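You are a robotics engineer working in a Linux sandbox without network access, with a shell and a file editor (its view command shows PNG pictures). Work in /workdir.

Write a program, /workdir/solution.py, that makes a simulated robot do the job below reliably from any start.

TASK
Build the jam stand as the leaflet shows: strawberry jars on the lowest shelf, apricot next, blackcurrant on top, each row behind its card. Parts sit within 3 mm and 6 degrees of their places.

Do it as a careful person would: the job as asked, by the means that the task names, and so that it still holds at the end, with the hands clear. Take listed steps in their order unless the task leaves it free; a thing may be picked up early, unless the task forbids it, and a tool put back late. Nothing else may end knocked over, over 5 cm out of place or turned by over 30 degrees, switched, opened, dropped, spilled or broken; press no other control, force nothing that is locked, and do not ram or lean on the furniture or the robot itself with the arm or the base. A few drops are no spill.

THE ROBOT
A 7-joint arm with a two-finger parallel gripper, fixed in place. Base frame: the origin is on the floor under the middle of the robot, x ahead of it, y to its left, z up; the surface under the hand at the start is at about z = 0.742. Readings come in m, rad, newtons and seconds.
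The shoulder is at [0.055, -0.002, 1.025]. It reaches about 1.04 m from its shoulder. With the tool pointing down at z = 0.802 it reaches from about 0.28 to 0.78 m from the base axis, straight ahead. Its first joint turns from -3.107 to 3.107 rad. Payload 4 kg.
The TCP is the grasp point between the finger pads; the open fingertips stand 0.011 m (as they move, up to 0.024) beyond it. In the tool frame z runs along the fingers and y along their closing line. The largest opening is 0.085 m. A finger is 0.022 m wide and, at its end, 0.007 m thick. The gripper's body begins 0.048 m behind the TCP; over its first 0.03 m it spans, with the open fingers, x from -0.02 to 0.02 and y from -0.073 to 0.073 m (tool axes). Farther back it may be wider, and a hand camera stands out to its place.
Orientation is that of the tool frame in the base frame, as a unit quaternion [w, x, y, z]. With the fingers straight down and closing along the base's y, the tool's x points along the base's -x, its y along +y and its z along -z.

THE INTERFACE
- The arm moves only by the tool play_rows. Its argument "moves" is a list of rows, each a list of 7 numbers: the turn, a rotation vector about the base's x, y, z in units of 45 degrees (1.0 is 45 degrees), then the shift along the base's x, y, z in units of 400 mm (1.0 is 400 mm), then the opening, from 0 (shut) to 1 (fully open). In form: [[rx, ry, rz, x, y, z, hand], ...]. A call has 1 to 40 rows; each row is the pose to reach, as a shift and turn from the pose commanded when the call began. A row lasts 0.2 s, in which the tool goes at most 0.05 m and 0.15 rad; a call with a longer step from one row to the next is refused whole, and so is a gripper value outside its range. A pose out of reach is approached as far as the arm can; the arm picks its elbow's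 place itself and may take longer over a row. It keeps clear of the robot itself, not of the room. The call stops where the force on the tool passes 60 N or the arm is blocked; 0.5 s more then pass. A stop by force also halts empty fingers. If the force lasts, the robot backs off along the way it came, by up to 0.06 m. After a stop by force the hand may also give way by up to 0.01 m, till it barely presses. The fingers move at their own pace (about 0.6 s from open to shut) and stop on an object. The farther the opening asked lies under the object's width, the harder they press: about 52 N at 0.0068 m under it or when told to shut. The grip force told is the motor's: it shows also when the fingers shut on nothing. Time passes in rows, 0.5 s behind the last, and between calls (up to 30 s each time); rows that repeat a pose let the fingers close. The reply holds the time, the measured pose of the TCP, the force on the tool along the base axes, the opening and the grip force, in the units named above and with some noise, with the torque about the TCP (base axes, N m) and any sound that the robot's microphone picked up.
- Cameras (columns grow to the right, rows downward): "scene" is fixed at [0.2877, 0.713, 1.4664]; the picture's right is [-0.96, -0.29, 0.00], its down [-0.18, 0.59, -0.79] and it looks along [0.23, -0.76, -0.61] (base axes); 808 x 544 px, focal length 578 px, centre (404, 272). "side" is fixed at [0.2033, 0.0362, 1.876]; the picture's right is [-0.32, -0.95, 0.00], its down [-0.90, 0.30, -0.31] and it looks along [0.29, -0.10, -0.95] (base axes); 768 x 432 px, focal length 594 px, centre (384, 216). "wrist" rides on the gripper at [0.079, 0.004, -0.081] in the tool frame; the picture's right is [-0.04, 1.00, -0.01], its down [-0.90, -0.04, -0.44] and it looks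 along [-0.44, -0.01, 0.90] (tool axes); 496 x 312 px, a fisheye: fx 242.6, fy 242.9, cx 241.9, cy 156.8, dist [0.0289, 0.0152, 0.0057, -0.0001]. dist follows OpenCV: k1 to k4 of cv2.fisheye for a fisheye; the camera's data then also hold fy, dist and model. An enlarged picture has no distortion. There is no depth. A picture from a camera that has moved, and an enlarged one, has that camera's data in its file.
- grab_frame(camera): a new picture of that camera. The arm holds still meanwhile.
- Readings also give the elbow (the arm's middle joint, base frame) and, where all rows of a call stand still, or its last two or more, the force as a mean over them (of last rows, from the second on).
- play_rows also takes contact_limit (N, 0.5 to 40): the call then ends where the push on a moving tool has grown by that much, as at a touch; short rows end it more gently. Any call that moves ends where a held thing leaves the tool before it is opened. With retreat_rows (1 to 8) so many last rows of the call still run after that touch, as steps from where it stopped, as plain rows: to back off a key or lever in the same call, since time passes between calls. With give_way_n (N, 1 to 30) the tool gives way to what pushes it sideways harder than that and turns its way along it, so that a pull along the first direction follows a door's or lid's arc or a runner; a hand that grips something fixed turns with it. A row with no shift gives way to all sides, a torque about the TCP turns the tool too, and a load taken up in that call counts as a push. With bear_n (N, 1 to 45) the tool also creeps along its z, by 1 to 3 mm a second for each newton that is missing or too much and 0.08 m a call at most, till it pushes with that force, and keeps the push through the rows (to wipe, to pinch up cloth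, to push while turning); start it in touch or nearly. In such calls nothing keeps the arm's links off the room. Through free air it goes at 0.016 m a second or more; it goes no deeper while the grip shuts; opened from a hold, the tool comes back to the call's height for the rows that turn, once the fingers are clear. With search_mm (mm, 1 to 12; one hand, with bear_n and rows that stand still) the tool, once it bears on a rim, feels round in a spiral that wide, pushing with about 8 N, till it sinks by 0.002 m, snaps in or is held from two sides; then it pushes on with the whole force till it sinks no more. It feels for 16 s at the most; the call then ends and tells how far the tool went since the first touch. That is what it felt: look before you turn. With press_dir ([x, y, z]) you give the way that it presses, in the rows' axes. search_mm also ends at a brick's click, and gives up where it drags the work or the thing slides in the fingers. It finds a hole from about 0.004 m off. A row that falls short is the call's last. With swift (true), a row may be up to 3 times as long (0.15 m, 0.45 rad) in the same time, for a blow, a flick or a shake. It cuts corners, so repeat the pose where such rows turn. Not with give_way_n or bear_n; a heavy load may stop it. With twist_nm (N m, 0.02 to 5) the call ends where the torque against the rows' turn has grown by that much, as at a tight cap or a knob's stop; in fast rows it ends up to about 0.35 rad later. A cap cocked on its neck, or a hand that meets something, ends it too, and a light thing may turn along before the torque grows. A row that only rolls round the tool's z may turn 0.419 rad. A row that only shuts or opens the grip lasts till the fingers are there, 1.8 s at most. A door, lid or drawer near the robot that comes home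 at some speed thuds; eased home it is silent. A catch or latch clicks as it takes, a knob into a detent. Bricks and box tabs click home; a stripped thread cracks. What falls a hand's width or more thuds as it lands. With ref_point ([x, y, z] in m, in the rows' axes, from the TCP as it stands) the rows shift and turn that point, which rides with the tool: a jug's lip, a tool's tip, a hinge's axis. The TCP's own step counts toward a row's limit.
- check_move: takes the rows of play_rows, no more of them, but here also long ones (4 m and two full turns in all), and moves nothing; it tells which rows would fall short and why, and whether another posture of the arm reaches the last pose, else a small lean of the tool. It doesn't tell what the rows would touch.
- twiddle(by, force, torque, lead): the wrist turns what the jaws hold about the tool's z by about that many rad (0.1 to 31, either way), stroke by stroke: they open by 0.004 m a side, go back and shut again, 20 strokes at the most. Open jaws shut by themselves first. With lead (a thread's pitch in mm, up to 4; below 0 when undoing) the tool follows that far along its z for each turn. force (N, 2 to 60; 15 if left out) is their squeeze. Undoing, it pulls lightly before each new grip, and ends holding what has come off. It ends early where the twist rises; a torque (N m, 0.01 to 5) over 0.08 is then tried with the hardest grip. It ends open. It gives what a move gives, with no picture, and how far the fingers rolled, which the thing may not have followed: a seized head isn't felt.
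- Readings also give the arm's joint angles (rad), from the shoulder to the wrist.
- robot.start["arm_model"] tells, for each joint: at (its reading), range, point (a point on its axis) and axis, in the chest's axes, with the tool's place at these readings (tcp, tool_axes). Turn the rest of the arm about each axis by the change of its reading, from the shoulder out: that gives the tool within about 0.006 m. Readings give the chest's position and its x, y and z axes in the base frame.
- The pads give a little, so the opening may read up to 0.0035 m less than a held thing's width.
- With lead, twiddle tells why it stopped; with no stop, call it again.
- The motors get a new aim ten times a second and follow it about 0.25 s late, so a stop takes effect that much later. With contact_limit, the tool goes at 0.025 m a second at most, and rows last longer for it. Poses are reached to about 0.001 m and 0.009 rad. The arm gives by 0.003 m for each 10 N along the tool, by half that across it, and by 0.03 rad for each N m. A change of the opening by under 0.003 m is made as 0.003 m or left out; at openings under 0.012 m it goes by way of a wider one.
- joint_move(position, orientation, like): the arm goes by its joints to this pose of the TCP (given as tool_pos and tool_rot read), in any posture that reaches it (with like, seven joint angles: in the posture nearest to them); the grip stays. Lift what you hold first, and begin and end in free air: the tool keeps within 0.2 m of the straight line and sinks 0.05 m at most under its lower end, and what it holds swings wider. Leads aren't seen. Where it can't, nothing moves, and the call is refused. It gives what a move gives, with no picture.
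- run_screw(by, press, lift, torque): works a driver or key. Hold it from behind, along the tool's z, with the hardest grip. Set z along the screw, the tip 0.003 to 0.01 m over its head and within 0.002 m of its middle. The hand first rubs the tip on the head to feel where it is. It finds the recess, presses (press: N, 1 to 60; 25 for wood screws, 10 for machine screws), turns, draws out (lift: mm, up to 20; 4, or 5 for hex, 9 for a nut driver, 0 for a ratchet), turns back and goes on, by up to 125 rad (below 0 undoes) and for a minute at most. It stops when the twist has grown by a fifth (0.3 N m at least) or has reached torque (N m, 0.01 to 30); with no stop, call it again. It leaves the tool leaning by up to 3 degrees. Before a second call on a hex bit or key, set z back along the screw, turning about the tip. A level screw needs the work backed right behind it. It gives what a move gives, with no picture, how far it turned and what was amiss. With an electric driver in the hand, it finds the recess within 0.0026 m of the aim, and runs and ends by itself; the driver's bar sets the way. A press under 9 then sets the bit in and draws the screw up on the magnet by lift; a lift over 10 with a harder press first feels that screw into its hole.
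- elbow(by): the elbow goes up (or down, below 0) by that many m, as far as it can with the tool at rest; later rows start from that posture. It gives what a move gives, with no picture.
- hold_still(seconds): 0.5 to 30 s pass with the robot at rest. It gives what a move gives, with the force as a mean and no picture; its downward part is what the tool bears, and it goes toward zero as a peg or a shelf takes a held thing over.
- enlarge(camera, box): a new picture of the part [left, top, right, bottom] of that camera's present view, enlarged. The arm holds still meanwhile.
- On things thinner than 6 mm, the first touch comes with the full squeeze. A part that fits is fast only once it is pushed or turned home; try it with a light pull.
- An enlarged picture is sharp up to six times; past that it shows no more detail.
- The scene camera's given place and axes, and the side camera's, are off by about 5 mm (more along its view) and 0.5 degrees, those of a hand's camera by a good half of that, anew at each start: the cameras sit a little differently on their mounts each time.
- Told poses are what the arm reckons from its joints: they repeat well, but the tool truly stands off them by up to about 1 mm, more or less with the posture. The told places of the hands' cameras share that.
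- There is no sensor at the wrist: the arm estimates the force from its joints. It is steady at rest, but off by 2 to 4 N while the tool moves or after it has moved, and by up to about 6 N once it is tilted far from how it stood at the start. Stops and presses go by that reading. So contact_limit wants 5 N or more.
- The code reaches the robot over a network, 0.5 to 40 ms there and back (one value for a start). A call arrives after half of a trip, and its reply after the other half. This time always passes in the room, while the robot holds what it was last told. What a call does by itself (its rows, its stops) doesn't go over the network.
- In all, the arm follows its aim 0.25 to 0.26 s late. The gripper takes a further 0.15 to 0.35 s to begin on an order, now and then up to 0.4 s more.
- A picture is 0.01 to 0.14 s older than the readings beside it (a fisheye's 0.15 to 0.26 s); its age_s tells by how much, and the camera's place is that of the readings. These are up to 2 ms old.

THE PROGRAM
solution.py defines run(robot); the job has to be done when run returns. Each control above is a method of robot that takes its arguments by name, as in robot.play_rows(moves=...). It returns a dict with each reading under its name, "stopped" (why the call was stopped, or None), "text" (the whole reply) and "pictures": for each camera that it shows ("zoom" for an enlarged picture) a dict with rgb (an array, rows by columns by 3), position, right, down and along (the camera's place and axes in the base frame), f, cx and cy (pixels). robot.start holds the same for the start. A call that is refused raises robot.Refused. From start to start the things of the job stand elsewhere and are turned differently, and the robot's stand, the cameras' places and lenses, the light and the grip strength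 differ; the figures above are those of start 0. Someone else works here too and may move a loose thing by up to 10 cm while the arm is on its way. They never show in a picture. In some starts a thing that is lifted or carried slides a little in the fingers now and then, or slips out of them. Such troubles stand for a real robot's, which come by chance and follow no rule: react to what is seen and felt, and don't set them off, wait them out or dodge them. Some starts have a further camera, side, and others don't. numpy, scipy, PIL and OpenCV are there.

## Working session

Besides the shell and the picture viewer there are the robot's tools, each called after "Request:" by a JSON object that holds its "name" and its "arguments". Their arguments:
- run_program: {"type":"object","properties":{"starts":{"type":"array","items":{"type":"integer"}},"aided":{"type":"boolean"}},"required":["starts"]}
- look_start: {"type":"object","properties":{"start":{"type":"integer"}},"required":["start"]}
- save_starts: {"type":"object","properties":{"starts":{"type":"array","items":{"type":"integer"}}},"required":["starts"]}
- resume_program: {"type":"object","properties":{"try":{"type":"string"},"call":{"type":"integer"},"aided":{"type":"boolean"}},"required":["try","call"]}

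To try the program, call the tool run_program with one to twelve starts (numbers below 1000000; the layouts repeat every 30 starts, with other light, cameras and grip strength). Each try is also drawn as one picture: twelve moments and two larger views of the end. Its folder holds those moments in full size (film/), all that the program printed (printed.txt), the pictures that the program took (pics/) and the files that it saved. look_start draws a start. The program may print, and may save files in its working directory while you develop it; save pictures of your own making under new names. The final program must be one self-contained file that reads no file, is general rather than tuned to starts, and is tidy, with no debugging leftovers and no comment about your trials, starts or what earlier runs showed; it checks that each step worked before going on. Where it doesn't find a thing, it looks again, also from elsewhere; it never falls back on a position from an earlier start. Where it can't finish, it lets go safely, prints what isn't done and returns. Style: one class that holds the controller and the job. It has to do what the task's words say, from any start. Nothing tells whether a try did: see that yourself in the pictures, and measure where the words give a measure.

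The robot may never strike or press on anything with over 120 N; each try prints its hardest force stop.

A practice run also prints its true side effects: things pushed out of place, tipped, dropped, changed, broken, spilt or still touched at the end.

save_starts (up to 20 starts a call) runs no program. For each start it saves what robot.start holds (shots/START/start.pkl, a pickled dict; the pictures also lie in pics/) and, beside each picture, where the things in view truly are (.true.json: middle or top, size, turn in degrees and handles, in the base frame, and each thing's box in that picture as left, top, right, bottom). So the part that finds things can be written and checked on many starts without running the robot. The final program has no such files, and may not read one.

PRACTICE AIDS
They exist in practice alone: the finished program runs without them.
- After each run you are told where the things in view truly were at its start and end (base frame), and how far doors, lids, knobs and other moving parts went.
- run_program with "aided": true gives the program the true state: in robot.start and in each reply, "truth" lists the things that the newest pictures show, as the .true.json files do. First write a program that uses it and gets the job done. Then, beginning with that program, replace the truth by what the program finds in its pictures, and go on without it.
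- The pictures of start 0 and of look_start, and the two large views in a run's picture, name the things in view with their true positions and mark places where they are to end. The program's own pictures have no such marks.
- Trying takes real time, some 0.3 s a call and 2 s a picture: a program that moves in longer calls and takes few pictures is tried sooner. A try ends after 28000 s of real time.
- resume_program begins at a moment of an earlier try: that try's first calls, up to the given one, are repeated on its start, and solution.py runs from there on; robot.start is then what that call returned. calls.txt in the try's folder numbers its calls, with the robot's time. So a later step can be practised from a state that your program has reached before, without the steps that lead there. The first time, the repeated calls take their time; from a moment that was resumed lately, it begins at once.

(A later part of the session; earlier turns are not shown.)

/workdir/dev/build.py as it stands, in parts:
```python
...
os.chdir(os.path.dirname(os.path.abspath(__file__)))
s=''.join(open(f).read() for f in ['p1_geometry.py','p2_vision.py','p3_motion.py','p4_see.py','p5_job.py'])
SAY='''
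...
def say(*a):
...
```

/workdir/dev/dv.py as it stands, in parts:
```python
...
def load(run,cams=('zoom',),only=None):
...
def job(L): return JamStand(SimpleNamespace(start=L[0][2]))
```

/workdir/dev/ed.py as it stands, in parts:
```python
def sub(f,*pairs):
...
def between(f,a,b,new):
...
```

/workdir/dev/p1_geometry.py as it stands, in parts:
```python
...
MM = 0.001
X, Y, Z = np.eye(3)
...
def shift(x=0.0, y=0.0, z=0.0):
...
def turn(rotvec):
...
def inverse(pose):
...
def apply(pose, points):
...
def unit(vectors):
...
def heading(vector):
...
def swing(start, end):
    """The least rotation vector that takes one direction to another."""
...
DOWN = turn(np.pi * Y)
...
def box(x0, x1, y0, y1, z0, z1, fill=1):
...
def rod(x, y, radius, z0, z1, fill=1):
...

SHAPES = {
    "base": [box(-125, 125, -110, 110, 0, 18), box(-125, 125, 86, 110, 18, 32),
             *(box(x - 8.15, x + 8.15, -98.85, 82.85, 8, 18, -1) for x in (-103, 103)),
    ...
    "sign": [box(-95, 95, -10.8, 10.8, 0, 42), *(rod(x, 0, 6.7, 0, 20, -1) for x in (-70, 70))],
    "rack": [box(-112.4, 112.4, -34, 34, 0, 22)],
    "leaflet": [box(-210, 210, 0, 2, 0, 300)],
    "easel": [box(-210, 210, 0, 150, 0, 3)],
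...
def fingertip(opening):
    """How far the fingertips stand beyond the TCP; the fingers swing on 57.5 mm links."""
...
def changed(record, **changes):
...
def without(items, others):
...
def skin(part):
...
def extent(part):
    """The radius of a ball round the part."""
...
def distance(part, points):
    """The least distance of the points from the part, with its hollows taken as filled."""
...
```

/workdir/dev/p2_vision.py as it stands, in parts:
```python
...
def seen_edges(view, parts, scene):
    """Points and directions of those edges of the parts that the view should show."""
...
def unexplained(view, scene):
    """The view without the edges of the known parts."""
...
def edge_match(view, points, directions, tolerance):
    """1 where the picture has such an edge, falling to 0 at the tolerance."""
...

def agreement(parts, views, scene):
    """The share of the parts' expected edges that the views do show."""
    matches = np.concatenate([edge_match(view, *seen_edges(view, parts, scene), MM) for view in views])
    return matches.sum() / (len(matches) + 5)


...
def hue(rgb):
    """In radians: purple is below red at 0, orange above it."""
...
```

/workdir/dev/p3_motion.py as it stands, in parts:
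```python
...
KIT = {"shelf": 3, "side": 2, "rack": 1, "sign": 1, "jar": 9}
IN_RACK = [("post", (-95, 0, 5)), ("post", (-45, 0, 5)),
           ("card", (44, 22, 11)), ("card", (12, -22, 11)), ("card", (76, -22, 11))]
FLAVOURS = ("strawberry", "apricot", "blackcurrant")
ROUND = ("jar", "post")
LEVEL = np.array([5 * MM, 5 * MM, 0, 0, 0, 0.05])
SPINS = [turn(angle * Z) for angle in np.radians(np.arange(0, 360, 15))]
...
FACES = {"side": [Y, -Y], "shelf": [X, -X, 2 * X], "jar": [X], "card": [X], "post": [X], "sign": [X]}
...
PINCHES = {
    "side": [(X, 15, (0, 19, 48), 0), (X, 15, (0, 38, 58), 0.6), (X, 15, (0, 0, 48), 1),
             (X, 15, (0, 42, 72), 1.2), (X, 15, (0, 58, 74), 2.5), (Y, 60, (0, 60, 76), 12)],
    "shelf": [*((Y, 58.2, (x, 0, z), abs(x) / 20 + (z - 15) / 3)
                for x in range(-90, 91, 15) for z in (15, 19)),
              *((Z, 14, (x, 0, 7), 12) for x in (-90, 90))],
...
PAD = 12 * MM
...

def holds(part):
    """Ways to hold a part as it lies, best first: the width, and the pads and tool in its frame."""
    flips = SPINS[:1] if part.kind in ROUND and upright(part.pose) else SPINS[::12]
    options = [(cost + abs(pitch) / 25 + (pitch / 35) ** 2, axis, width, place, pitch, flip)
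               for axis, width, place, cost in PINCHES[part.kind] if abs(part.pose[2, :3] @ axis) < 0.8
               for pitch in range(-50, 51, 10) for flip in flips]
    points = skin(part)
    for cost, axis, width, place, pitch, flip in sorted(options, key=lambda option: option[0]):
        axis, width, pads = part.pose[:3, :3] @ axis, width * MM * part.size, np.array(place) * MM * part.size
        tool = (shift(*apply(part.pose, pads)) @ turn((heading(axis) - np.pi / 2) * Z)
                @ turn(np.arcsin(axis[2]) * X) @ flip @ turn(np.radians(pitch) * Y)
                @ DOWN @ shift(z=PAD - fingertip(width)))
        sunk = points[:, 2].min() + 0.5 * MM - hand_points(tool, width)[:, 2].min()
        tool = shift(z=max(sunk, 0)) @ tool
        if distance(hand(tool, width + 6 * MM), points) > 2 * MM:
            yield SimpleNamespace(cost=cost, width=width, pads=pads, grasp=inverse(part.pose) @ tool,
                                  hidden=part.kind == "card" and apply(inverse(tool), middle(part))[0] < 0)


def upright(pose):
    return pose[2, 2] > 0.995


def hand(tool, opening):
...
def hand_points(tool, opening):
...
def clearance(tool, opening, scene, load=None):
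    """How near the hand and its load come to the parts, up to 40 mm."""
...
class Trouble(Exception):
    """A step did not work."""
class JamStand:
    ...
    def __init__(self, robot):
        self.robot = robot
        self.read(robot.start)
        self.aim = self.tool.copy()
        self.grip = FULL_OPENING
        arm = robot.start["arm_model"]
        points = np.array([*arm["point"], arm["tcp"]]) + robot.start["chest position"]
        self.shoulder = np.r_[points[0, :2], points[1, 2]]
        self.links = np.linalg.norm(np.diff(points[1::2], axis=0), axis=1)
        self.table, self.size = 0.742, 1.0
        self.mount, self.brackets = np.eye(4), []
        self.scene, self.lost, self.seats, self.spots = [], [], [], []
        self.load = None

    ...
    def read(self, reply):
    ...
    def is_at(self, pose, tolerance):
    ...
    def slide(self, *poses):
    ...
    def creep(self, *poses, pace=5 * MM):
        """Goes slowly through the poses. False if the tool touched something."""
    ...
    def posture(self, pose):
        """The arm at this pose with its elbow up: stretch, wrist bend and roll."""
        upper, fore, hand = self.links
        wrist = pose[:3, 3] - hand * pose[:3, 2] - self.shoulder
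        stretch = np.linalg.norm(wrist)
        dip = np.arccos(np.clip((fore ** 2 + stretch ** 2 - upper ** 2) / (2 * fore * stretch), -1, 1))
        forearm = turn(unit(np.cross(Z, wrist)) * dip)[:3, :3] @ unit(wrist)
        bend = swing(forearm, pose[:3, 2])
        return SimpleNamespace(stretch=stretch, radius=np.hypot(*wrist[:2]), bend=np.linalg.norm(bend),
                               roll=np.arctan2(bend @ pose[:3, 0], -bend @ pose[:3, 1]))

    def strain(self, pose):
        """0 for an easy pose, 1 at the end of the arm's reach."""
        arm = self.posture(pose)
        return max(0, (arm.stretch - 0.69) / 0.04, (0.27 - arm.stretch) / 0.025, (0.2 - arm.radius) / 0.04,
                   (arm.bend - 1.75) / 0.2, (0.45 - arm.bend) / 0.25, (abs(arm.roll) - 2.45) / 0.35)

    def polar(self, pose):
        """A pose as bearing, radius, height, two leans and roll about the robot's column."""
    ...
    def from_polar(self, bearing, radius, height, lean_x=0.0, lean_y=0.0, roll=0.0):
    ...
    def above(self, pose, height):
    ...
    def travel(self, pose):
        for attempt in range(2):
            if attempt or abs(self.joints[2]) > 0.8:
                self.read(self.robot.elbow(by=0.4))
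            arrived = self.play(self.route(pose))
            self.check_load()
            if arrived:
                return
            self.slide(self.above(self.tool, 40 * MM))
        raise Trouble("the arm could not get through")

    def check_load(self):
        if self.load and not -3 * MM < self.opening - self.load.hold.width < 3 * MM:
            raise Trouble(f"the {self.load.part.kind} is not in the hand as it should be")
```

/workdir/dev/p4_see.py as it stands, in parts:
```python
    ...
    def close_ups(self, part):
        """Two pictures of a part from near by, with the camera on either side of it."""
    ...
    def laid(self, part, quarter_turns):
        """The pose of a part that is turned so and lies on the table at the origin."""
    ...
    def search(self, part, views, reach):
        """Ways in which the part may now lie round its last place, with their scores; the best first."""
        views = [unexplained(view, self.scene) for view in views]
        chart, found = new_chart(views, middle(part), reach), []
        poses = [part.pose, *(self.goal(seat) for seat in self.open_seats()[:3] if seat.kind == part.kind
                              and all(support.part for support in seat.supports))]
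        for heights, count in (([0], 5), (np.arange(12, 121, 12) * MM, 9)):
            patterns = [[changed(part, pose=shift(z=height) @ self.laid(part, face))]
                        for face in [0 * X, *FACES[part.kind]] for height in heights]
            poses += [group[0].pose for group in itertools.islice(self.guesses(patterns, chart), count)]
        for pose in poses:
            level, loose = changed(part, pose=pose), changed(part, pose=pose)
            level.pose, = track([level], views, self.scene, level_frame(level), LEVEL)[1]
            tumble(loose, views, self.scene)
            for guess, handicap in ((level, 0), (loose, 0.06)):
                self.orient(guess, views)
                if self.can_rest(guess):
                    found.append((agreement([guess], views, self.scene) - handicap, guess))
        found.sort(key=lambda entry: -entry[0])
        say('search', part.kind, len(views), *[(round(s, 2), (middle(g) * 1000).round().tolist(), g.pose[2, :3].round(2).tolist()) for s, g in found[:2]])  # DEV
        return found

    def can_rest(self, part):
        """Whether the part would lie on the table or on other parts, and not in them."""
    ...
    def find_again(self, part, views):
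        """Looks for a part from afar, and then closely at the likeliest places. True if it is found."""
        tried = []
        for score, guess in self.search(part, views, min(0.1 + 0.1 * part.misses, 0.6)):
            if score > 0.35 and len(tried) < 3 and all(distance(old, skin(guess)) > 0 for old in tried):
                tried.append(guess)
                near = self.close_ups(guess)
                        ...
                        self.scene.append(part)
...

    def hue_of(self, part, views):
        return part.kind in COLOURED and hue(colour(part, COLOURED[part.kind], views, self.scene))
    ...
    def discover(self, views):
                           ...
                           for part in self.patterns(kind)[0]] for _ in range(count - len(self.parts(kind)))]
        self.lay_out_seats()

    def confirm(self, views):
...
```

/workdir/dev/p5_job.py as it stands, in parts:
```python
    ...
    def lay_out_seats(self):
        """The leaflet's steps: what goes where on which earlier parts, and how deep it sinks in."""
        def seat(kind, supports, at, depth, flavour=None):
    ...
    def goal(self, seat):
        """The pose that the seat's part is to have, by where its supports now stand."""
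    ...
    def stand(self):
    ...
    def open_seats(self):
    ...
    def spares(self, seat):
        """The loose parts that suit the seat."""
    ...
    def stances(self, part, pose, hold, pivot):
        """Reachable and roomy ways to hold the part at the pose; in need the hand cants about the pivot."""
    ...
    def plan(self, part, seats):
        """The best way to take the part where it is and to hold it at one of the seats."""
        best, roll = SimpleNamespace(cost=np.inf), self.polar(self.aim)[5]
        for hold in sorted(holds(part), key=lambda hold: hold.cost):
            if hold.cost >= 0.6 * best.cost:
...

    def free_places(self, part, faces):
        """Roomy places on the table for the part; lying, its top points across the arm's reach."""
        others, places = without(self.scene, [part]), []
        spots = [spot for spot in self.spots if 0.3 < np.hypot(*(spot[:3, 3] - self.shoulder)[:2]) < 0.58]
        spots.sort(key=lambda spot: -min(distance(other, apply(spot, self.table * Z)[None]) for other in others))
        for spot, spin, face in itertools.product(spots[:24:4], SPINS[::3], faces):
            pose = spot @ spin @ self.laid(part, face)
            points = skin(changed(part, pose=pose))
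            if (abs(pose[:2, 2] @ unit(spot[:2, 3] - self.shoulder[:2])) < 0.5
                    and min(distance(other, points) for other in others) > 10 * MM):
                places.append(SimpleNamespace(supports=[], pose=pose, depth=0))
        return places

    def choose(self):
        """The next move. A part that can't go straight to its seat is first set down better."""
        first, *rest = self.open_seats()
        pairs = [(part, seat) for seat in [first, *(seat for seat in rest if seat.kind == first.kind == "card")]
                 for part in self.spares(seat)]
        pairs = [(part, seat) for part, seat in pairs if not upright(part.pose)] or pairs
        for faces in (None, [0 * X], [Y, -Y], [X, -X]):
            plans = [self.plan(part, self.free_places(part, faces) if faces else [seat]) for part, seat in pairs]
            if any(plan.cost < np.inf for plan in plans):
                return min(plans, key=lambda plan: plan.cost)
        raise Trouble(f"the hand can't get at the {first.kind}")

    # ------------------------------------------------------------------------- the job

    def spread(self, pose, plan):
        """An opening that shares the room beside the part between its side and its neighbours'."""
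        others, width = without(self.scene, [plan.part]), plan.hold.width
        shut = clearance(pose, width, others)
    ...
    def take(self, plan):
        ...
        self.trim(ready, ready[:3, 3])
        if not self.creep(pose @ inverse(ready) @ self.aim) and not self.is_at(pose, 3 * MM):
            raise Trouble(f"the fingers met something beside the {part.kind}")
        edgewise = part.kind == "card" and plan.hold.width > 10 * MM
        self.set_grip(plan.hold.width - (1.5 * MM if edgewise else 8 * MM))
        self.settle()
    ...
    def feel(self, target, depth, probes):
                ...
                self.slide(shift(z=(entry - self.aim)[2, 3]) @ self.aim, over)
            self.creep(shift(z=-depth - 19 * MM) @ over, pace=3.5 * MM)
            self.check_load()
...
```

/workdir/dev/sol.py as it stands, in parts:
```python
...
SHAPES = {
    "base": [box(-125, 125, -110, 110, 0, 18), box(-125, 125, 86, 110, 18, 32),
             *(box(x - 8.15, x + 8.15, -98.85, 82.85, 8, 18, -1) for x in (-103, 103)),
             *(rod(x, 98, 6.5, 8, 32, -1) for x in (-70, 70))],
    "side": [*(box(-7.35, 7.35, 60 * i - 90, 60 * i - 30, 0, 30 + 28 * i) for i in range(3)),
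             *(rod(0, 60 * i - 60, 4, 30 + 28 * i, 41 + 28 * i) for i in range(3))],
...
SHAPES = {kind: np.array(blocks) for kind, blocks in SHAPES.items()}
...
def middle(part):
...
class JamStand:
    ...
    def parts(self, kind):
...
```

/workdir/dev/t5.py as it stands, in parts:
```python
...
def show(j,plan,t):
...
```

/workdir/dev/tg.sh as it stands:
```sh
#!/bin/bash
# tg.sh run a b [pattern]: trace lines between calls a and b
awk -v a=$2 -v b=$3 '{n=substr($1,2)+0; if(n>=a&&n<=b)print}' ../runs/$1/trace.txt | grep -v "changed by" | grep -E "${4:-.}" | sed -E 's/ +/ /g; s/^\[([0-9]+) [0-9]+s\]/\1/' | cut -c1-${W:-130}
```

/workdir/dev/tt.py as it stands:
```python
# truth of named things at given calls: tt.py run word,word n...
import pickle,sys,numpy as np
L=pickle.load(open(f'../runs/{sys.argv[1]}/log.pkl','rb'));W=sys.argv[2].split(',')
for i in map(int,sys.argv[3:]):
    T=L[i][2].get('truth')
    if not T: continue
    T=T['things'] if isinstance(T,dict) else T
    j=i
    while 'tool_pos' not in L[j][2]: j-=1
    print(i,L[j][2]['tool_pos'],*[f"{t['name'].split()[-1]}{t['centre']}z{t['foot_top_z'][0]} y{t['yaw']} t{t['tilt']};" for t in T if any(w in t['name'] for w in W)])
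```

```bash
cd /workdir/dev && export OMP_NUM_THREADS=1 OPENBLAS_NUM_THREADS=1 && cat > rep2.py <<'E'
# recovery story: drops, searches (close only), plans after a drop, troubles; repeats folded
import sys,re,glob
for d in sorted(sum((glob.glob('../runs/'+a+'*') if '_' not in a else ['../runs/'+a] for a in sys.argv[1:]),[])):
    print('==',d[8:]);last='';hot=0
    for l in open(d+'/trace.txt'):
        n=l.split()[0][1:];t=re.sub(r' +',' ',l.split('] ',1)[1].strip()) if '] ' in l else '';o=None
        if t.startswith('DROP'): o=' '.join(t.split()[:3])
        elif t.startswith('search') and t.split()[2]=='2': o=re.sub(r'np.float64|[(),]|\.0\b','',t.split(') (')[0])[7:];hot=1
        elif ' cost ' in t and (hot or 'seat' not in t): o=t.replace('None ','');hot='seat' not in t
        elif t.startswith('TROUBLE') and not last.startswith('DROP'): o='!'+t[8:38]
        if o and o!=last: print(' ',n,o)
        last=o or ('' if t.startswith('TROUBLE') else last)
E
python3 rep2.py 014
```

```text
== 014_start10
  33 !the side is not in the hand as
  73 side 2 0.82 [310 4 792] [-0 0 1]
  73 side seat cost 1.79 [ 0. 19.81 50.04] pitch 1
  83 DROP side 0.17
  132 side 2 0.68 [428 -28 749] [1 -0 0]
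  138 side 2 0.85 [700 371 749] [-1 -0 0]
  138 !the hand can't get at the side
== 014_start11
  36 DROP side 0.4
  78 side 2 0.74 [417 -77 815] [-0 0 1]
  78 side seat cost 0.17 [ 0. 20.56 51.93] pitch 1
  131 DROP shelf 0.14
  168 !a shelf was not found
  200 shelf 2 0.9 [303 149 751] [-0 -0 -1]
  200 shelf [-1. 0. 0.] cost 4.76 [-16.23 0. 16.23] pitch 140
  222 shelf seat cost 5.71 [ 0. 0. 16.23] pitch 40
  242 !the shelf does not sit right
  280 shelf 2 0.78 [741 142 751] [-0 0 -1]
  280 !the hand can't get at the shel
== 014_start12
  57 DROP side 0.76
  100 side 2 0.69 [413 437 800] [0.01 -0 1]
  100 side seat cost 0.13 [ 0. 20.34 51.38] pitch 1
  152 !the shelf is not in the hand a
  191 shelf 2 0.91 [83 543 737] [-0 0 -1]
  191 shelf [1. 0. 0.] cost 7.41 [16.06 0. 16.06] pitch 140
  211 shelf [0. 0. 1.] cost 4.39 [ 0. 0. 16.06] pitch 50
  231 !the shelf does not sit right
  269 shelf 2 0.92 [53 455 737] [-0 -0 -1]
  269 shelf [-1. 0. 0.] cost 3.8 [ 0. 0. 16.06] pitch 140
  290 shelf seat cost 8.04 [-16.06 0. 16.06] pitch 40
  300 DROP shelf 0.42
  343 shelf 2 0.83 [245 521 765] [-0.1 -0.03 0.99]
  343 shelf seat cost 0.4 [ 0. 0. 16.06] pitch 6
  398 DROP jar 0.76
  441 jar 2 0.75 [485 296 751] [0 0 -1]
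  441 jar strawberry seat cost 0.25 [ 0. 0. 33.18] pitch 1
  581 jar blackcurrant [-1. 0. 0.] cost 10.62 [ 0. 0. 33.18] pitch 130
  603 jar blackcurrant seat cost 3.76 [ 0. 0. 33.18] pitch 50
  708 DROP card 0.58
  756 card 2 0.53 [429 321 796] [0.24 -0.06 -0.97]
  762 card 2 0.62 [209 207 744] [-0 0 -1]
  762 !a post was not found
  800 post 2 0.44 [339 85 736] [1 0 -0]
  806 post 2 0.48 [454 711 823] [0.04 -0 1]
  812 card 2 0.53 [243 175 744] [-0 0 1]
  818 card 2 0.5 [-58 442 743] [-0.02 0.13 0.99]
  825 card 2 0.55 [441 0 744] [0 0 -1]
  825 !a post was not found
  864 post 2 0.43 [853 630 736] [1 -0 -0]
  870 post 2 0.43 [215 195 736] [1 0 -0]
  876 post 2 0.48 [200 209 736] [1 0 0]
  882 card 2 0.32 [753 -242 744] [-0 0 -1]
  882 !a post was not found
  914 post 2 0.6 [941 -1 736] [1 -0 -0]
  920 card 2 0.35 [682 -111 744] [-0 0 1]
  926 card 2 0.71 [837 -2 742] [0.02 -0.22 0.98]
  926 card apricot seat cost 2.85 [-31.04 0. 32.11] pitch 9
  936 !the card is not in the hand as
  981 card 2 0.35 [731 -63 744] [0 -0 1]
  987 card 2 0.56 [888 16 744] [0 -0 1]
  987 card strawberry seat cost 5.4 [-31.04 0. 32.11] pitch 1
  1004 !the arm could not get through
  1141 !the card does not sit right
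  1186 !the card is not in the hand as
  1239 card 2 0.35 [440 -268 744] [-0 -0 1]
  1245 card 2 0.44 [671 -131 744] [-0 0 1]
  1245 card apricot seat cost 2.82 [-31.04 0. 32.11] pitch 1
  1256 !the card is not in the hand as
  1308 card 2 0.29 [287 -178 758] [0.68 0.42 0.6]
  1314 card 2 0.44 [942 -55 744] [-0 0 -1]
  1314 card apricot [-1. 0. 0.] cost 7.0 [-28.9 0. 28.9] pitch 130
  1325 !the card is not in the hand as
  1377 card 2 0.4 [566 -195 744] [-0 -0 -1]
  1377 card apricot [-1. 0. 0.] cost 5.77 [-28.9 0. 28.9] pitch 140
  1388 !the card is not in the hand as
  1406 !the arm could not get through
== 014_start13
  56 DROP side 0.16
  99 side 2 0.83 [370 -16 783] [-0 0 1]
  99 side seat cost 0.9 [ 0. 17.81 44.99] pitch 10
  129 DROP shelf 0.75
  166 !a shelf was not found
  198 shelf 2 0.71 [794 120 744] [-0 0 -1]
  198 !the hand can't get at the shel
  281 shelf [-1. 0. 0.] cost 17.16 [-84.36 0. 14.06] pitch 130
  292 !the shelf is not in the hand a
  326 shelf [-1. 0. 0.] cost 14.7 [-84.36 0. 14.06] pitch 130
  337 !the shelf is not in the hand a
  370 shelf [-1. 0. 0.] cost 13.81 [-84.36 0. 14.06] pitch 130
  381 !the shelf is not in the hand a
  414 shelf [-1. 0. 0.] cost 12.49 [-84.36 0. 14.06] pitch 130
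  425 !the shelf is not in the hand a
  464 shelf 2 0.73 [805 144 752] [-0.01 -0.01 -1]
  464 !the hand can't get at the shel
== 014_start14
  35 DROP side 0.77
  86 !the arm could not get through
== 014_start15
  34 DROP side 0.28
  82 side 2 0.84 [300 122 751] [-1 -0 -0]
  89 side 2 0.6 [350 228 765] [0.97 -0.01 0.24]
  89 !the hand can't get at the side
```

```bash
cd /workdir/dev && export OMP_NUM_THREADS=1 OPENBLAS_NUM_THREADS=1 && python3 tt.py 014_start12 strawberry 441 | cut -c1-250; python3 tt.py 014_start12 post,card 699 756;  ./tg.sh 014_start12 730 800 "locate (post|rack)|search post" | cut -c1-100; ./tg.sh 014_start14 62 93 "stop|search|TROU"; python3 tr.py 014_start14 78 86 | cut -c1-170; N=3 python3 sv.py raw 014_start12:438,753,756 014_start15:86,89 014_start10:132
```

```text
441 [0.4609, 0.2546, 0.8703] jar[0.489, 0.236, 0.753]z0.731 y-128.0 t0; jar[0.487, 0.296, 0.753]z0.731 y10.0 t180; jar[0.493, 0.144, 0.753]z0.731 y-86.0 t0;
699 [0.6814, 0.1964, 0.8609] post[0.544, 0.324, 0.828]z0.736 y-15.0 t5; post[0.589, 0.289, 0.828]z0.736 y-56.0 t0; card[0.629, 0.237, 0.758]z0.743 y149.0 t0; card[0.683, 0.26, 0.758]z0.743 y-30.0 t0;
756 [0.2524, 0.2701, 0.885] post[0.544, 0.324, 0.828]z0.736 y-15.0 t5; post[0.589, 0.289, 0.828]z0.736 y-56.0 t0; card[0.629, 0.237, 0.758]z0.743 y149.0 t0; card[0.429, 0.322, 0.798]z0.776 y48.0 t166;
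738 locate rack 4 0.79 [ 0.02 -0.31 -1.98]
738 locate post 1 0.45 [0.09 3.13 0. ]
744 locate post 1 0.48 [ 1.37 11.96 -70.05]
744 locate post 1 0.84 [-0.03 0.14 0. ]
750 search post 8 (np.float64(0.33), [551.0, 331.0, 844.0], [0.0, -0.0, 1.0]) (np.float64(0.11), [59
788 locate rack 3 0.84 [ 0.02 -0.11 0.43]
788 locate post 1 0.86 [-0.05 -0.07 0. ]
794 search post 8 (np.float64(0.51), [338.0, 87.0, 736.0], [1.0, 0.0, -0.0]) (np.float64(0.42), [387
800 search post 2 (np.float64(0.44), [339.0, 85.0, 736.0], [1.0, 0.0, -0.0]) (np.float64(0.43), [318
77 search side 8 (np.float64(0.52), [366.0, 411.0, 802.0], [0.0, -0.0, 1.0]) (np.float64(0.52), [366.0, 411.0, 802.0], [-0.0, -0.0
82 stop [ 5.57 -5.02 -1.01 1.61 -2.36 496.27]
83 stop [ 0.5 -2. -27.3 0. -0. -0. ]
85 stop [ 5.87 -7.92 11.19 9.19 -5.83 496.26]
86 stop [ 0.1 -1.5 -26.7 -2.13 1.86 2. ]
86 TROUBLE the arm could not get through
89 stop [ 316.97 28.56 -67. 7.37 -8.59 1087.93]
90 stop [ 0.1 -1.6 -27.7 6.6 -9.64 7.94]
92 stop [ 314.67 26.36 -54.7 8.11 -20.84 1095.88]
93 stop [ -0.1 -2.8 -28. 8.11 -1.46 0.04]
93 TROUBLE the arm could not get through
78 play_rows 28 {} t 185.2 [378.7 395.5 988.4] F [-1.9 -0.9  0.5] M [0.11, -0.12, 0.01] w 84.7 0.1 
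79 hold_still 0 {} t 186.2 [378.8 395.5 988.5] F [-1.6 -1.   0.5] M [0.13, -0.1, -0.01] w 84.7 0.1 
80 enlarge 16 [('stepped side', [0.368, 0.411, 0.803], 90.0, 0)]
81 elbow 0 {'by': 0.4} t 188.9 [379.  395.5 988.5] F [-3.5  0.1  0.4] M [0.08, -0.21, -0.05] w 84.7 0.1 
82 play_rows 22 {} t 193.3 [353.3 413.2 987.9] F [-2.2  0.   0.4] M [0.13, -0.1, -0.08] w 84.7 0.1 
83 play_rows 3 {} t 194.2 [ 353.8  411.2 1000.6] F [-2.   0.8  0.5] M [-0.17, -0.23, -0.23] w 84.7 0.1 
84 elbow 0 {'by': 0.4} t 195.0 [ 353.7  411.3 1000.4] F [-2.   0.9  0.5] M [-0.19, -0.21, -0.23] w 84.7 0.0 
85 play_rows 6 {} t 195.8 [ 353.6  410.3 1000.1] F [-1.4  0.1  2.7] M [-0.11, -0.06, -0.19] w 84.7 0.0 
86 play_rows 3 {} t 196.7 [ 353.7  408.8 1013.4] F [-0.4 -0.8  0.3] M [0.1, -0.17, -0.3] w 84.7 0.0 
```

View /workdir/dev/a.png

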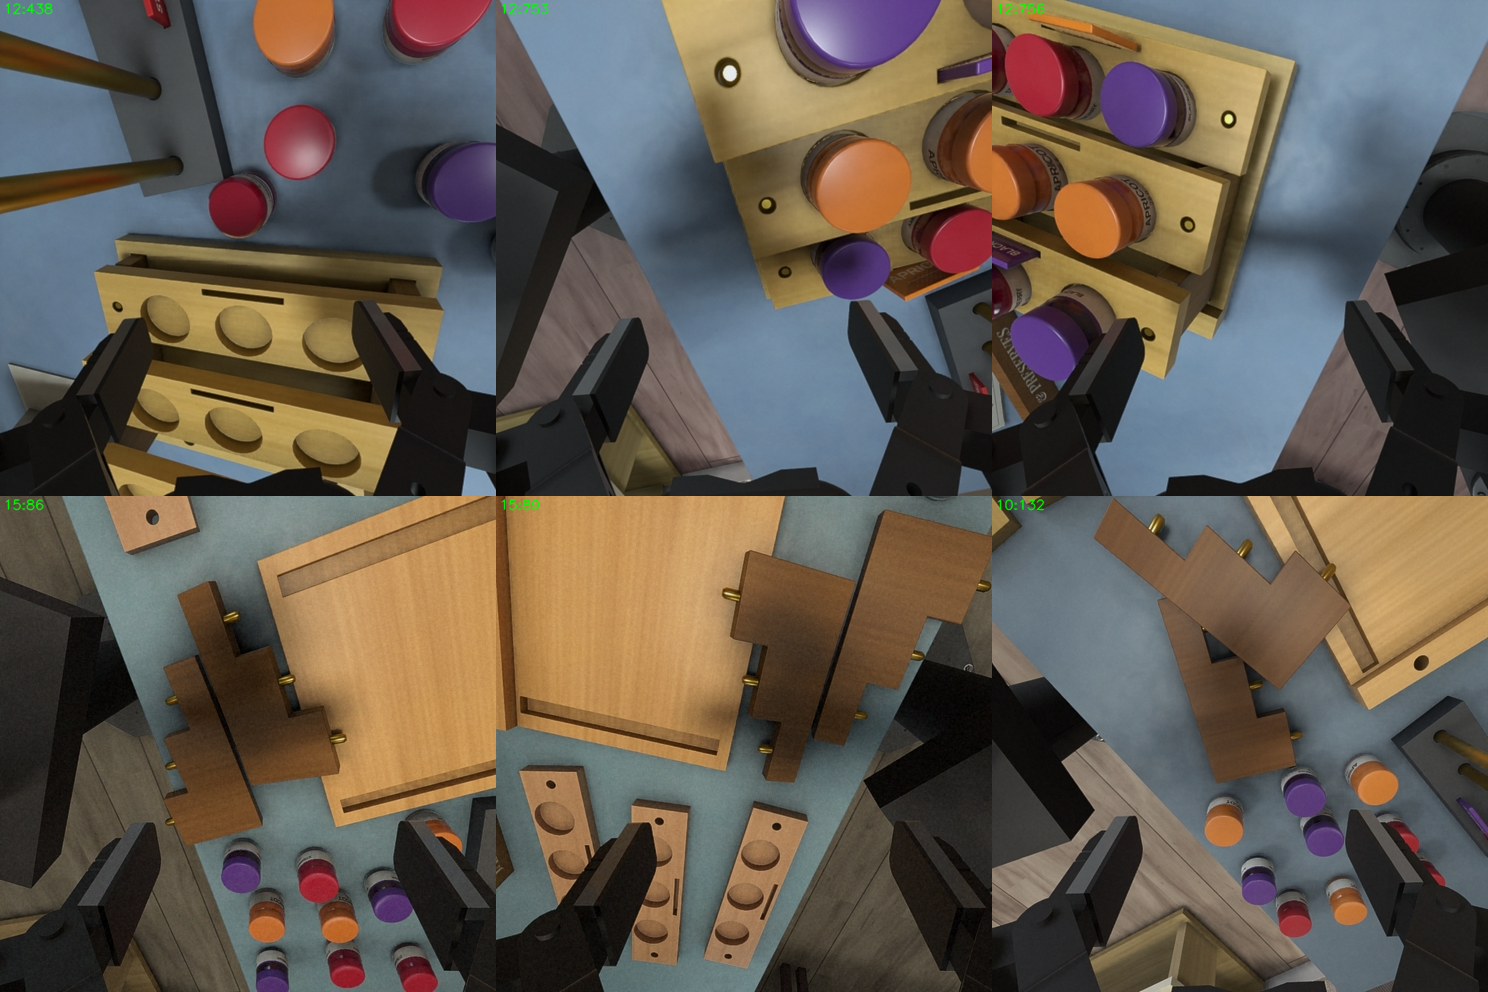

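```bash
cd /workdir/dev && python3 - <<'E'
import pickle,glob,numpy as np
L=pickle.load(open('../runs/014_start14/log.pkl','rb'))
print(L[0][2]['arm_model']['range'])
for i in (62,65,68,71,72,75,78,81,82,83,85,89):
    n,kw,r=L[i]
    if 'joint angles' in r: print(i,n,r['joint angles'],r['stopped'],[l[:200] for l in r['text'].split('\n') if ':' not in l[:16]][:2])
for f in sorted(glob.glob('../runs/01[34]*/log.pkl')):
    L=pickle.load(open(f,'rb'));J=np.array([r['joint angles'] for n,k,r in L if 'joint angles' in r])
    print(f[8:19],sum(n=='elbow' for n,k,r in L),abs(J).max(0)[[2,4,6]],J[:,[1,5]].min(0))
E
```

```text
[[-3.05433, 3.05433], [-2.19911, 2.19911], [-3.05433, 3.05433], [0.03491, 2.53073], [-3.05433, 3.05433], [-2.04204, 2.04204], [-3.05433, 3.05433]]
72 play_rows [0.38, 0.894, -0.393, 1.134, 0.389, 0.876, 1.1] None ["joints allow a turn about the tool's z of: [4.887, -2.269]"]
75 play_rows [0.408, 0.822, -0.335, 2.032, 2.827, 0.625, 2.264] None ["joints allow a turn about the tool's z of: [6.283, -1.047]"]
78 play_rows [1.557, 0.831, 1.391, 1.384, 2.327, -1.567, -1.154] None ["joints allow a turn about the tool's z of: [2.094, -4.712]"]
81 elbow [1.126, 0.527, 0.394, 1.367, 2.936, -1.286, -1.632] None ['out of reach, approached as far as the arm can: row 1']
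82 play_rows [1.578, 1.237, 2.021, 1.389, 1.854, -2.051, -3.058] None ['out of reach, approached as far as the arm can: row 18 (row 18: joint 6, 7 at its end (1 is at the shoulder); short by 0.003 m and 0.157 rad)', "joints allow a turn about the tool's z of: [0.0, -6.283]"]
83 play_rows [1.573, 1.213, 2.025, 1.367, 1.868, -2.061, -3.063] None ['out of reach, approached as far as the arm can: row 2 (row 2: joint 6, 7 at its end (1 is at the shoulder); short by 0.014 m and 0.0 rad)', "joints allow a turn about the tool's z of: [0.0, -6.283]"]
85 play_rows [1.574, 1.213, 2.025, 1.379, 1.868, -2.058, -3.056] None ['out of reach, approached as far as the arm can: row 1 (row 1: joint 6, 7 at its end (1 is at the shoulder); short by 0.002 m and 0.052 rad)', "joints allow a turn about the tool's z of: [0.0, -6.283]"]
89 play_rows [1.583, 1.176, 2.014, 1.365, 1.899, -2.053, -3.065] None ['out of reach, approached as far as the arm can: row 1 (row 1: joint 6, 7 at its end (1 is at the shoulder); short by 0.017 m and 0.052 rad)', "joints allow a turn about the tool's z of: [0.0, -6.283]"]
013_start3/ 2 [0.831 0.848 2.862] [0.166 0.442]
013_start4/ 2 [0.853 0.812 2.642] [0.162 0.424]
013_start5/ 1 [0.965 0.663 2.648] [0.166 0.384]
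013_start6/ 1 [1.007 1.058 2.805] [0.171 0.461]
013_start7/ 4 [0.976 0.721 2.74 ] [0.161 0.379]
013_start9/ 1 [0.806 0.524 2.627] [0.164 0.457]
014_start10 14 [1.035 0.593 2.618] [-0.117  0.298]
014_start11 16 [1.763 1.112 2.958] [0.052 0.206]
014_start12 22 [1.588 3.06  2.838] [-0.038 -1.92 ]
014_start13 12 [1.454 1.171 2.854] [0.094 0.361]
014_start14 35 [2.194 2.936 3.068] [ 0.168 -2.066]
014_start15 11 [1.244 0.532 2.67 ] [0.094 0.337]
```

```bash
cd /workdir/dev && export OMP_NUM_THREADS=1 OPENBLAS_NUM_THREADS=1 && cat >> dv.py <<'E'
def job_at(run,n):
    run='../runs/'+run;L=pickle.load(open(run+'/log.pkl','rb'));S=pickle.load(open(run+'/states.pkl','rb'));J=job(L)
    vars(J).update(pickle.loads(S[min(k for k in S if k>=n)]))
    for p in J.scene+sum(J.lost,[]): p.shape=SHAPES[p.kind]
    return J
E
python3 - <<'E'
from dv import *
J=job_at('014_start15',92)
for p in J.parts('side'):
    H=list(holds(p));print(middle(p),len(H),[(round(h.cost,1),len(J.stances(p,p.pose,h,h.pads)),[len(J.stances(p,J.goal(s),h,0*Z)) for s in J.seats[1:3]]) for h in H])
    print([len(J.free_places(p,f)) for f in ([0*X],[Y,-Y])])
E
```

```text
[0.3   0.122 0.751] 22 [(12.0, 0, [0, 0]), (12.0, 0, [0, 0]), (12.5, 1, [0, 0]), (12.5, 0, [0, 0]), (12.5, 0, [0, 0]), (12.5, 1, [0, 0]), (13.1, 0, [0, 0]), (13.1, 0, [0, 0]), (13.1, 0, [0, 0]), (13.1, 0, [0, 0]), (13.9, 0, [0, 0]), (13.9, 0, [0, 0]), (13.9, 0, [0, 0]), (13.9, 0, [0, 0]), (14.9, 0, [0, 0]), (14.9, 0, [1, 1]), (14.9, 0, [1, 1]), (14.9, 0, [0, 0]), (16.0, 0, [0, 0]), (16.0, 0, [1, 1]), (16.0, 0, [1, 1]), (16.0, 0, [0, 0])]
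[4, 0]
[0.35  0.228 0.765] 21 [(12.0, 0, [0, 0]), (12.0, 0, [0, 0]), (12.5, 0, [0, 0]), (12.5, 0, [0, 0]), (12.5, 0, [0, 0]), (12.5, 0, [0, 0]), (13.1, 0, [1, 0]), (13.1, 0, [0, 0]), (13.1, 0, [0, 0]), (13.1, 0, [1, 0]), (13.9, 0, [1, 0]), (13.9, 0, [0, 0]), (13.9, 0, [0, 0]), (13.9, 0, [1, 0]), (14.9, 0, [1, 0]), (14.9, 0, [0, 0]), (14.9, 0, [0, 0]), (14.9, 0, [1, 0]), (16.0, 0, [1, 0]), (16.0, 0, [0, 0]), (16.0, 0, [1, 0])]
[4, 0]
```

```bash
cd /workdir/dev && export OMP_NUM_THREADS=1 OPENBLAS_NUM_THREADS=1 && python3 - <<'E'
from ed import *
sub('p1_geometry.py','''    "rack": [box(-112.4, 112.4, -34, 34, 0, 22)],
''','''    "rack": [box(-112.4, 112.4, -34, 34, 0, 22),
             *(rod(x, y, 6.7, z, 22, -1) if kind == "post" else
               box(x - 28.7, x + 28.7, y - 2.6, y + 2.6, z, 22, -1) for kind, (x, y, z) in IN_RACK)],
''','SHAPES = {\n    "base"','''IN_RACK = [("post", (-95, 0, 5)), ("post", (-45, 0, 5)),
           ("card", (44, 22, 11)), ("card", (12, -22, 11)), ("card", (76, -22, 11))]
SHAPES = {
    "base"''')
between('p3_motion.py','IN_RACK = ','FLAVOURS = ','')
sub('p3_motion.py','''(X, 15, (0, 58, 74), 2.5), (Y, 60, (0, 60, 76), 12)],''','''(X, 15, (0, 58, 74), 2.5), (Y, 60, (0, 60, 76), 12),
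             (Z, 58, (0, -18, 29), 14), (Z, 30, (0, -79, 15), 16)],''')
between('p3_motion.py','def holds(part):','def upright','''def holds(part, others):
    """Ways to hold a part as it lies, best first: the width, and the pads and tool in its frame."""
    flips = SPINS[:1] if part.kind in ROUND and abs(part.pose[2, 2]) > 0.995 else SPINS[::12]
    options = [(cost + abs(pitch) / 25 + (pitch / 35) ** 2, axis, width, place, pitch, flip)
               for axis, width, place, cost in PINCHES[part.kind] if abs(part.pose[2, :3] @ axis) < 0.8
               for pitch in range(-50, 51, 10) for flip in flips]
    points = skin(part)
    for cost, axis, width, place, pitch, flip in sorted(options, key=lambda option: option[0]):
        axis, width, pads = part.pose[:3, :3] @ axis, width * MM * part.size, np.array(place) * MM * part.size
        tool = (shift(*apply(part.pose, pads)) @ turn((heading(axis) - np.pi / 2) * Z)
                @ turn(np.arcsin(axis[2]) * X) @ flip @ turn(np.radians(pitch) * Y)
                @ DOWN @ shift(z=PAD - fingertip(width)))
        sunk = max(points[:, 2].min() + 0.5 * MM - hand_points(tool, width)[:, 2].min(), 0)
        # A stray part may lie on others; then the fingertips reach less far down.
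        lift = next((lift for lift in np.arange(sunk, PAD * (part.misses > 0), 2 * MM)
                     if clearance(shift(z=lift) @ tool, width, others) > MM), sunk)
        tool = shift(z=lift) @ tool
        if distance(hand(tool, width + 6 * MM), points) > 2 * MM:
            yield SimpleNamespace(cost=cost, width=width, pads=pads, grasp=inverse(part.pose) @ tool,
                                  hidden=part.kind == "card" and apply(inverse(tool), middle(part))[0] < 0)


''')
sub('p3_motion.py','''        forearm = turn(unit(np.cross(Z, wrist)) * dip)[:3, :3] @ unit(wrist)
        bend = swing(forearm, pose[:3, 2])
        return SimpleNamespace(stretch=stretch, radius=np.hypot(*wrist[:2]), bend=np.linalg.norm(bend),
                               roll=np.arctan2(bend @ pose[:3, 0], -bend @ pose[:3, 1]))
''','''        hinge = unit(np.cross(Z, wrist))
        bend = swing(turn(hinge * dip)[:3, :3] @ unit(wrist), pose[:3, 2])
        return SimpleNamespace(stretch=stretch, radius=np.hypot(*wrist[:2]), bend=np.linalg.norm(bend),
                               droop=bend @ hinge, roll=np.arctan2(bend @ pose[:3, 0], -bend @ pose[:3, 1]))
''','''(arm.bend - 1.75) / 0.2, (0.45 - arm.bend) / 0.25, (abs(arm.roll) - 2.45) / 0.35)''',
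'''(arm.bend - 1.75) / 0.2, (0.45 - arm.bend) / 0.25, (0.3 - arm.droop) / 0.25,
                   (abs(arm.roll) - 2.45) / 0.35)''',
'''        for attempt in range(2):
            if attempt or abs(self.joints[2]) > 0.8:
''','''        for attempt in range(2):
            if self.joints[5] < 0 and not self.load:
                self.unwind()
            if attempt or abs(self.joints[2]) > 0.8:
''','''    def check_load(self):
''','''    def unwind(self):
        """Takes a wrist that has folded over back to its usual posture, high above the table."""
        bearing = self.polar(self.tool)[0]
        self.slide(self.above(self.tool, max(self.table + 0.35 - self.tool[2, 3], 0)))
        pose = self.from_polar(bearing, 0.45, self.table + 0.45)
        self.read(self.robot.joint_move(
            position=pose[:3, 3].tolist(), like=[-bearing, 0.2, 0, 1.2, 0, 1.7, 0],
            orientation=np.roll(Rotation.from_matrix(pose[:3, :3]).as_quat(), 1).tolist()))
        self.aim = self.tool

    def check_load(self):
''','self.scene, self.lost, self.seats, self.spots = [], [], [], []','self.scene, self.lost, self.seats, self.spots, self.backdrop = [], [], [], [], []')
sub('p2_vision.py','''def agreement(parts, views, scene):
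    """The share of the parts' expected edges that the views do show."""
    matches = np.concatenate([edge_match(view, *seen_edges(view, parts, scene), MM) for view in views])
    return matches.sum() / (len(matches) + 5)
''','''def matches(parts, views, scene):
    """For each edge point of the parts that a view should show, whether it does."""
    return np.concatenate([[], *(edge_match(view, *seen_edges(view, parts, scene), MM) for view in views)])


def agreement(parts, views, scene):
    """The share of the parts' expected edges that the views do show."""
    found = matches(parts, views, scene)
    return found.sum() / (len(found) + 5)
''')
sub('p4_see.py','''                if self.can_rest(guess):
                    found.append((agreement([guess], views, self.scene) - handicap, guess))
        found.sort(key=lambda entry: -entry[0])
''','''                # Edges that were there from the start, or that any place would show, prove nothing.
                chance = max(agreement([guess], self.backdrop, []) + 0.15, 0.33) + handicap
                proof = (matches([guess], views, self.scene) - chance).sum()
                if proof > 0 and self.can_rest(guess):
                    found.append((proof, guess))
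        found.sort(key=lambda entry: -entry[0])
''','''*[(round(s, 2), (middle(g)''','''*[(round(agreement([g], views, self.scene), 2), round(s), (middle(g)''','''        return found

    def can_rest''','''        return [guess for _, guess in found]

    def can_rest''','round its last place, with their scores; the best first."""','round its last place, the likeliest first."""')
between('p4_see.py','        for score, guess in self.search(part','    def hue_of','''        for guess in self.search(part, views, min(0.15 + 0.15 * part.misses, 0.7)):
            if len(tried) < 3 and all(distance(old, skin(guess)) > 0 for old in tried):
                tried.append(guess)
                near = self.close_ups(guess)
                for found in self.search(guess, near, extent(part) + 40 * MM)[:1]:
                    if agreement([found], near, self.scene) > 0.48:
                        self.name_flavour(part, self.hue_of(found, near))
                        part.pose = found.pose
                        self.scene.append(part)
                        return True
        return False

    def name_flavour(self, part, seen):
        """Of the lost parts of its kind, a found one is that with the nearest hue."""
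        twin = min((other for other, *_ in self.lost if other.kind == part.kind),
                   key=lambda other: abs((other.hue or seen) - seen))
        twin.hue, part.hue = part.hue, twin.hue or seen

''')
sub('p4_see.py','''        self.lay_out_seats()
''','''        self.backdrop = [unexplained(view, self.scene) for view in views if not self.lost]
        self.lay_out_seats()
''')
sub('p5_job.py','sorted(holds(part), key=lambda hold: hold.cost)','holds(part, without(self.scene, [part]))','pace=3.5 * MM','pace=2.2 * MM')
between('p5_job.py','    def free_places','    # ------------------------------------------------------------------------- the job','''    def free_places(self, part, faces):
        """Roomy places for the part on the table or the bare base; lying, it points across the arm."""
        others, places = without(self.scene, [part]), []
        spots = [spot for spot in self.spots if 0.3 < np.hypot(*(spot[:3, 3] - self.shoulder)[:2]) < 0.6]
        spots.sort(key=lambda spot: -min(distance(other, apply(spot, self.table * Z)[None]) for other in others))
        base, *built = self.stand()
        spots.insert(0, shift(z=18 * MM * self.size - self.table) @ base.pose @ shift(y=-15 * MM))
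        for spot in spots[len(built) > 2:]:
            if len(places) < 12 and all(np.hypot(*(place.spot - spot)[:2, 3]) > 50 * MM for place in places):
                for spin, face in itertools.product(SPINS[::3], faces):
                    pose = spot @ spin @ self.laid(part, face)
                    points = skin(changed(part, pose=shift(z=10 * MM) @ pose))
                    if (abs(pose[:2, 2] @ unit(spot[:2, 3] - self.shoulder[:2])) < 0.5
                            and min(distance(other, points) for other in others) > 8 * MM):
                        places.append(SimpleNamespace(supports=[], spot=spot, pose=pose, depth=0))
        return places

    def choose(self):
        """The next move: stray parts first, from the top. What can't go to its seat is set down better."""
        first, *rest = self.open_seats()
        seats = [first, *(seat for seat in rest if seat.kind == first.kind == "card")]
        pairs = [(part, seat) for seat in seats for part in self.spares(seat)]
        strays = sorted((pair for pair in pairs if pair[0].misses), key=lambda pair: -middle(pair[0])[2])
        for choice, faces in itertools.product([*zip(strays), pairs], (None, [0 * X], [Y, -Y], [X, -X])):
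            plans = [self.plan(part, self.free_places(part, faces) if faces else [seat]) for part, seat in choice]
            if any(plan.cost < np.inf for plan in plans):
                return min(plans, key=lambda plan: plan.cost)
        raise Trouble(f"the hand can't get at the {first.kind}")

''')
sub('p5_job.py','''        if not self.creep(pose @ inverse(ready) @ self.aim) and not self.is_at(pose, 3 * MM):
            raise Trouble(f"the fingers met something beside the {part.kind}")
        edgewise = part.kind == "card" and plan.hold.width > 10 * MM
''','''        bias, edgewise = inverse(ready) @ self.aim, part.kind == "card" and plan.hold.width > 10 * MM
        # A fallen card is so thin that the fingertips first feel for the table.
        if edgewise and not self.creep(shift(z=-14 * MM) @ pose @ bias, pace=2.2 * MM):
            rise = hand_points(self.tool, self.opening)[:, 2].min() - skin(part)[:, 2].min()
            say('  table', rise * 1000)  # DEV
            pose = shift(z=np.clip(rise + MM, -4 * MM, 4 * MM)) @ pose
        if not self.creep(pose @ bias) and not self.is_at(pose, 3 * MM):
            raise Trouble(f"the fingers met something beside the {part.kind}")
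''')
E
python3 build.py lib
cat > mc.py <<'E'
# Monte Carlo: lay a part down near its origin and let the planner try to seat it
from dv import *
import re
sol.say=lambda *a:None
rng=np.random.default_rng(int(sys.argv[1]))
for kind in sys.argv[2:]:
    res=[];t0=time.time()
    for run in ['011_start0','011_start1','012_start2','013_start3','013_start4','013_start5','013_start6','013_start7','012_start8','013_start9']:
        ns=[int(l.split()[0][1:]) for l in open(f'../runs/{run}/trace.txt') if f'] {kind} ' in l and ' seat cost' in l]
        for rep in range(3):
            J=job_at(run,ns[rng.integers(len(ns))]+1);seat=J.open_seats()[0];p=J.spares(seat)[0];p.misses=1;others=without(J.scene,[p]);c=middle(p)
            while 1:
                q=c[:2]+rng.normal(size=2)*.06;p.pose=shift(*q)@turn(rng.uniform(0,7)*Z)@J.laid(p,FACES[kind][rng.integers(len(FACES[kind]))])
                if min(min(distance(o,skin(p)),distance(p,skin(o))) for o in others)>MM and np.hypot(*(q-J.shoulder[:2]))>.25: break
            if kind in ROUND: p.pose=p.pose@turn(heading(p.pose[2])*Z)
            st='';r=np.hypot(*(q-J.shoulder[:2]));gap=min(distance(o,skin(p)) for o in others)
            for k in range(7):
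                try: pl=J.choose()
                except Trouble: st+='X(r%.2f g%d)'%(r,gap*1000);break
                pl.part.pose=J.goal(pl.seat);pl.seat.part=pl.part
                if pl.part is not p: st+='o'
                elif pl.seat.supports: st+='S';break
                else: st+='u' if upright(p.pose) else 'l'
            res.append(st)
    print(kind,'%.0fs'%(time.time()-t0),*res,flush=True)
E
(timeout 560 python3 mc.py 0 side shelf jar > o1.txt 2>&1 & timeout 560 python3 mc.py 0 post sign card > o2.txt 2>&1; wait); cat o1.txt o2.txt
```

```text
side 333s lS lS lS luS lS lS X(r0.26 g2) X(r0.25 g3) lllllll lS olS lS S S lS uS lllllll uS luS lS luS S lS S lS luS uS lS S lS
post 268s lS lS lS lS oX(r0.62 g4) lS lS lS S S S S lS lS X(r0.82 g59) S S lS oX(r0.76 g3) X(r0.80 g18) S olS lS oX(r0.69 g13) X(r0.60 g17) lS lS oX(r0.61 g22) uS S
sign 162s lS lllllll lS lllllll lllllll lllllll luS lllllll lllllll lS lllllll lllllll lS lllllll lS luS luS lllllll lS lS lllS lS lS lS luS luS luS lS lS lS
card 125s luS luS luS uS luS luS X(r0.66 g8) X(r0.64 g7) lS luS uS luS S lS lS luS uS luS luS uS luS luS luS luS luS luS luS luS uS X(r0.70 g5)
```

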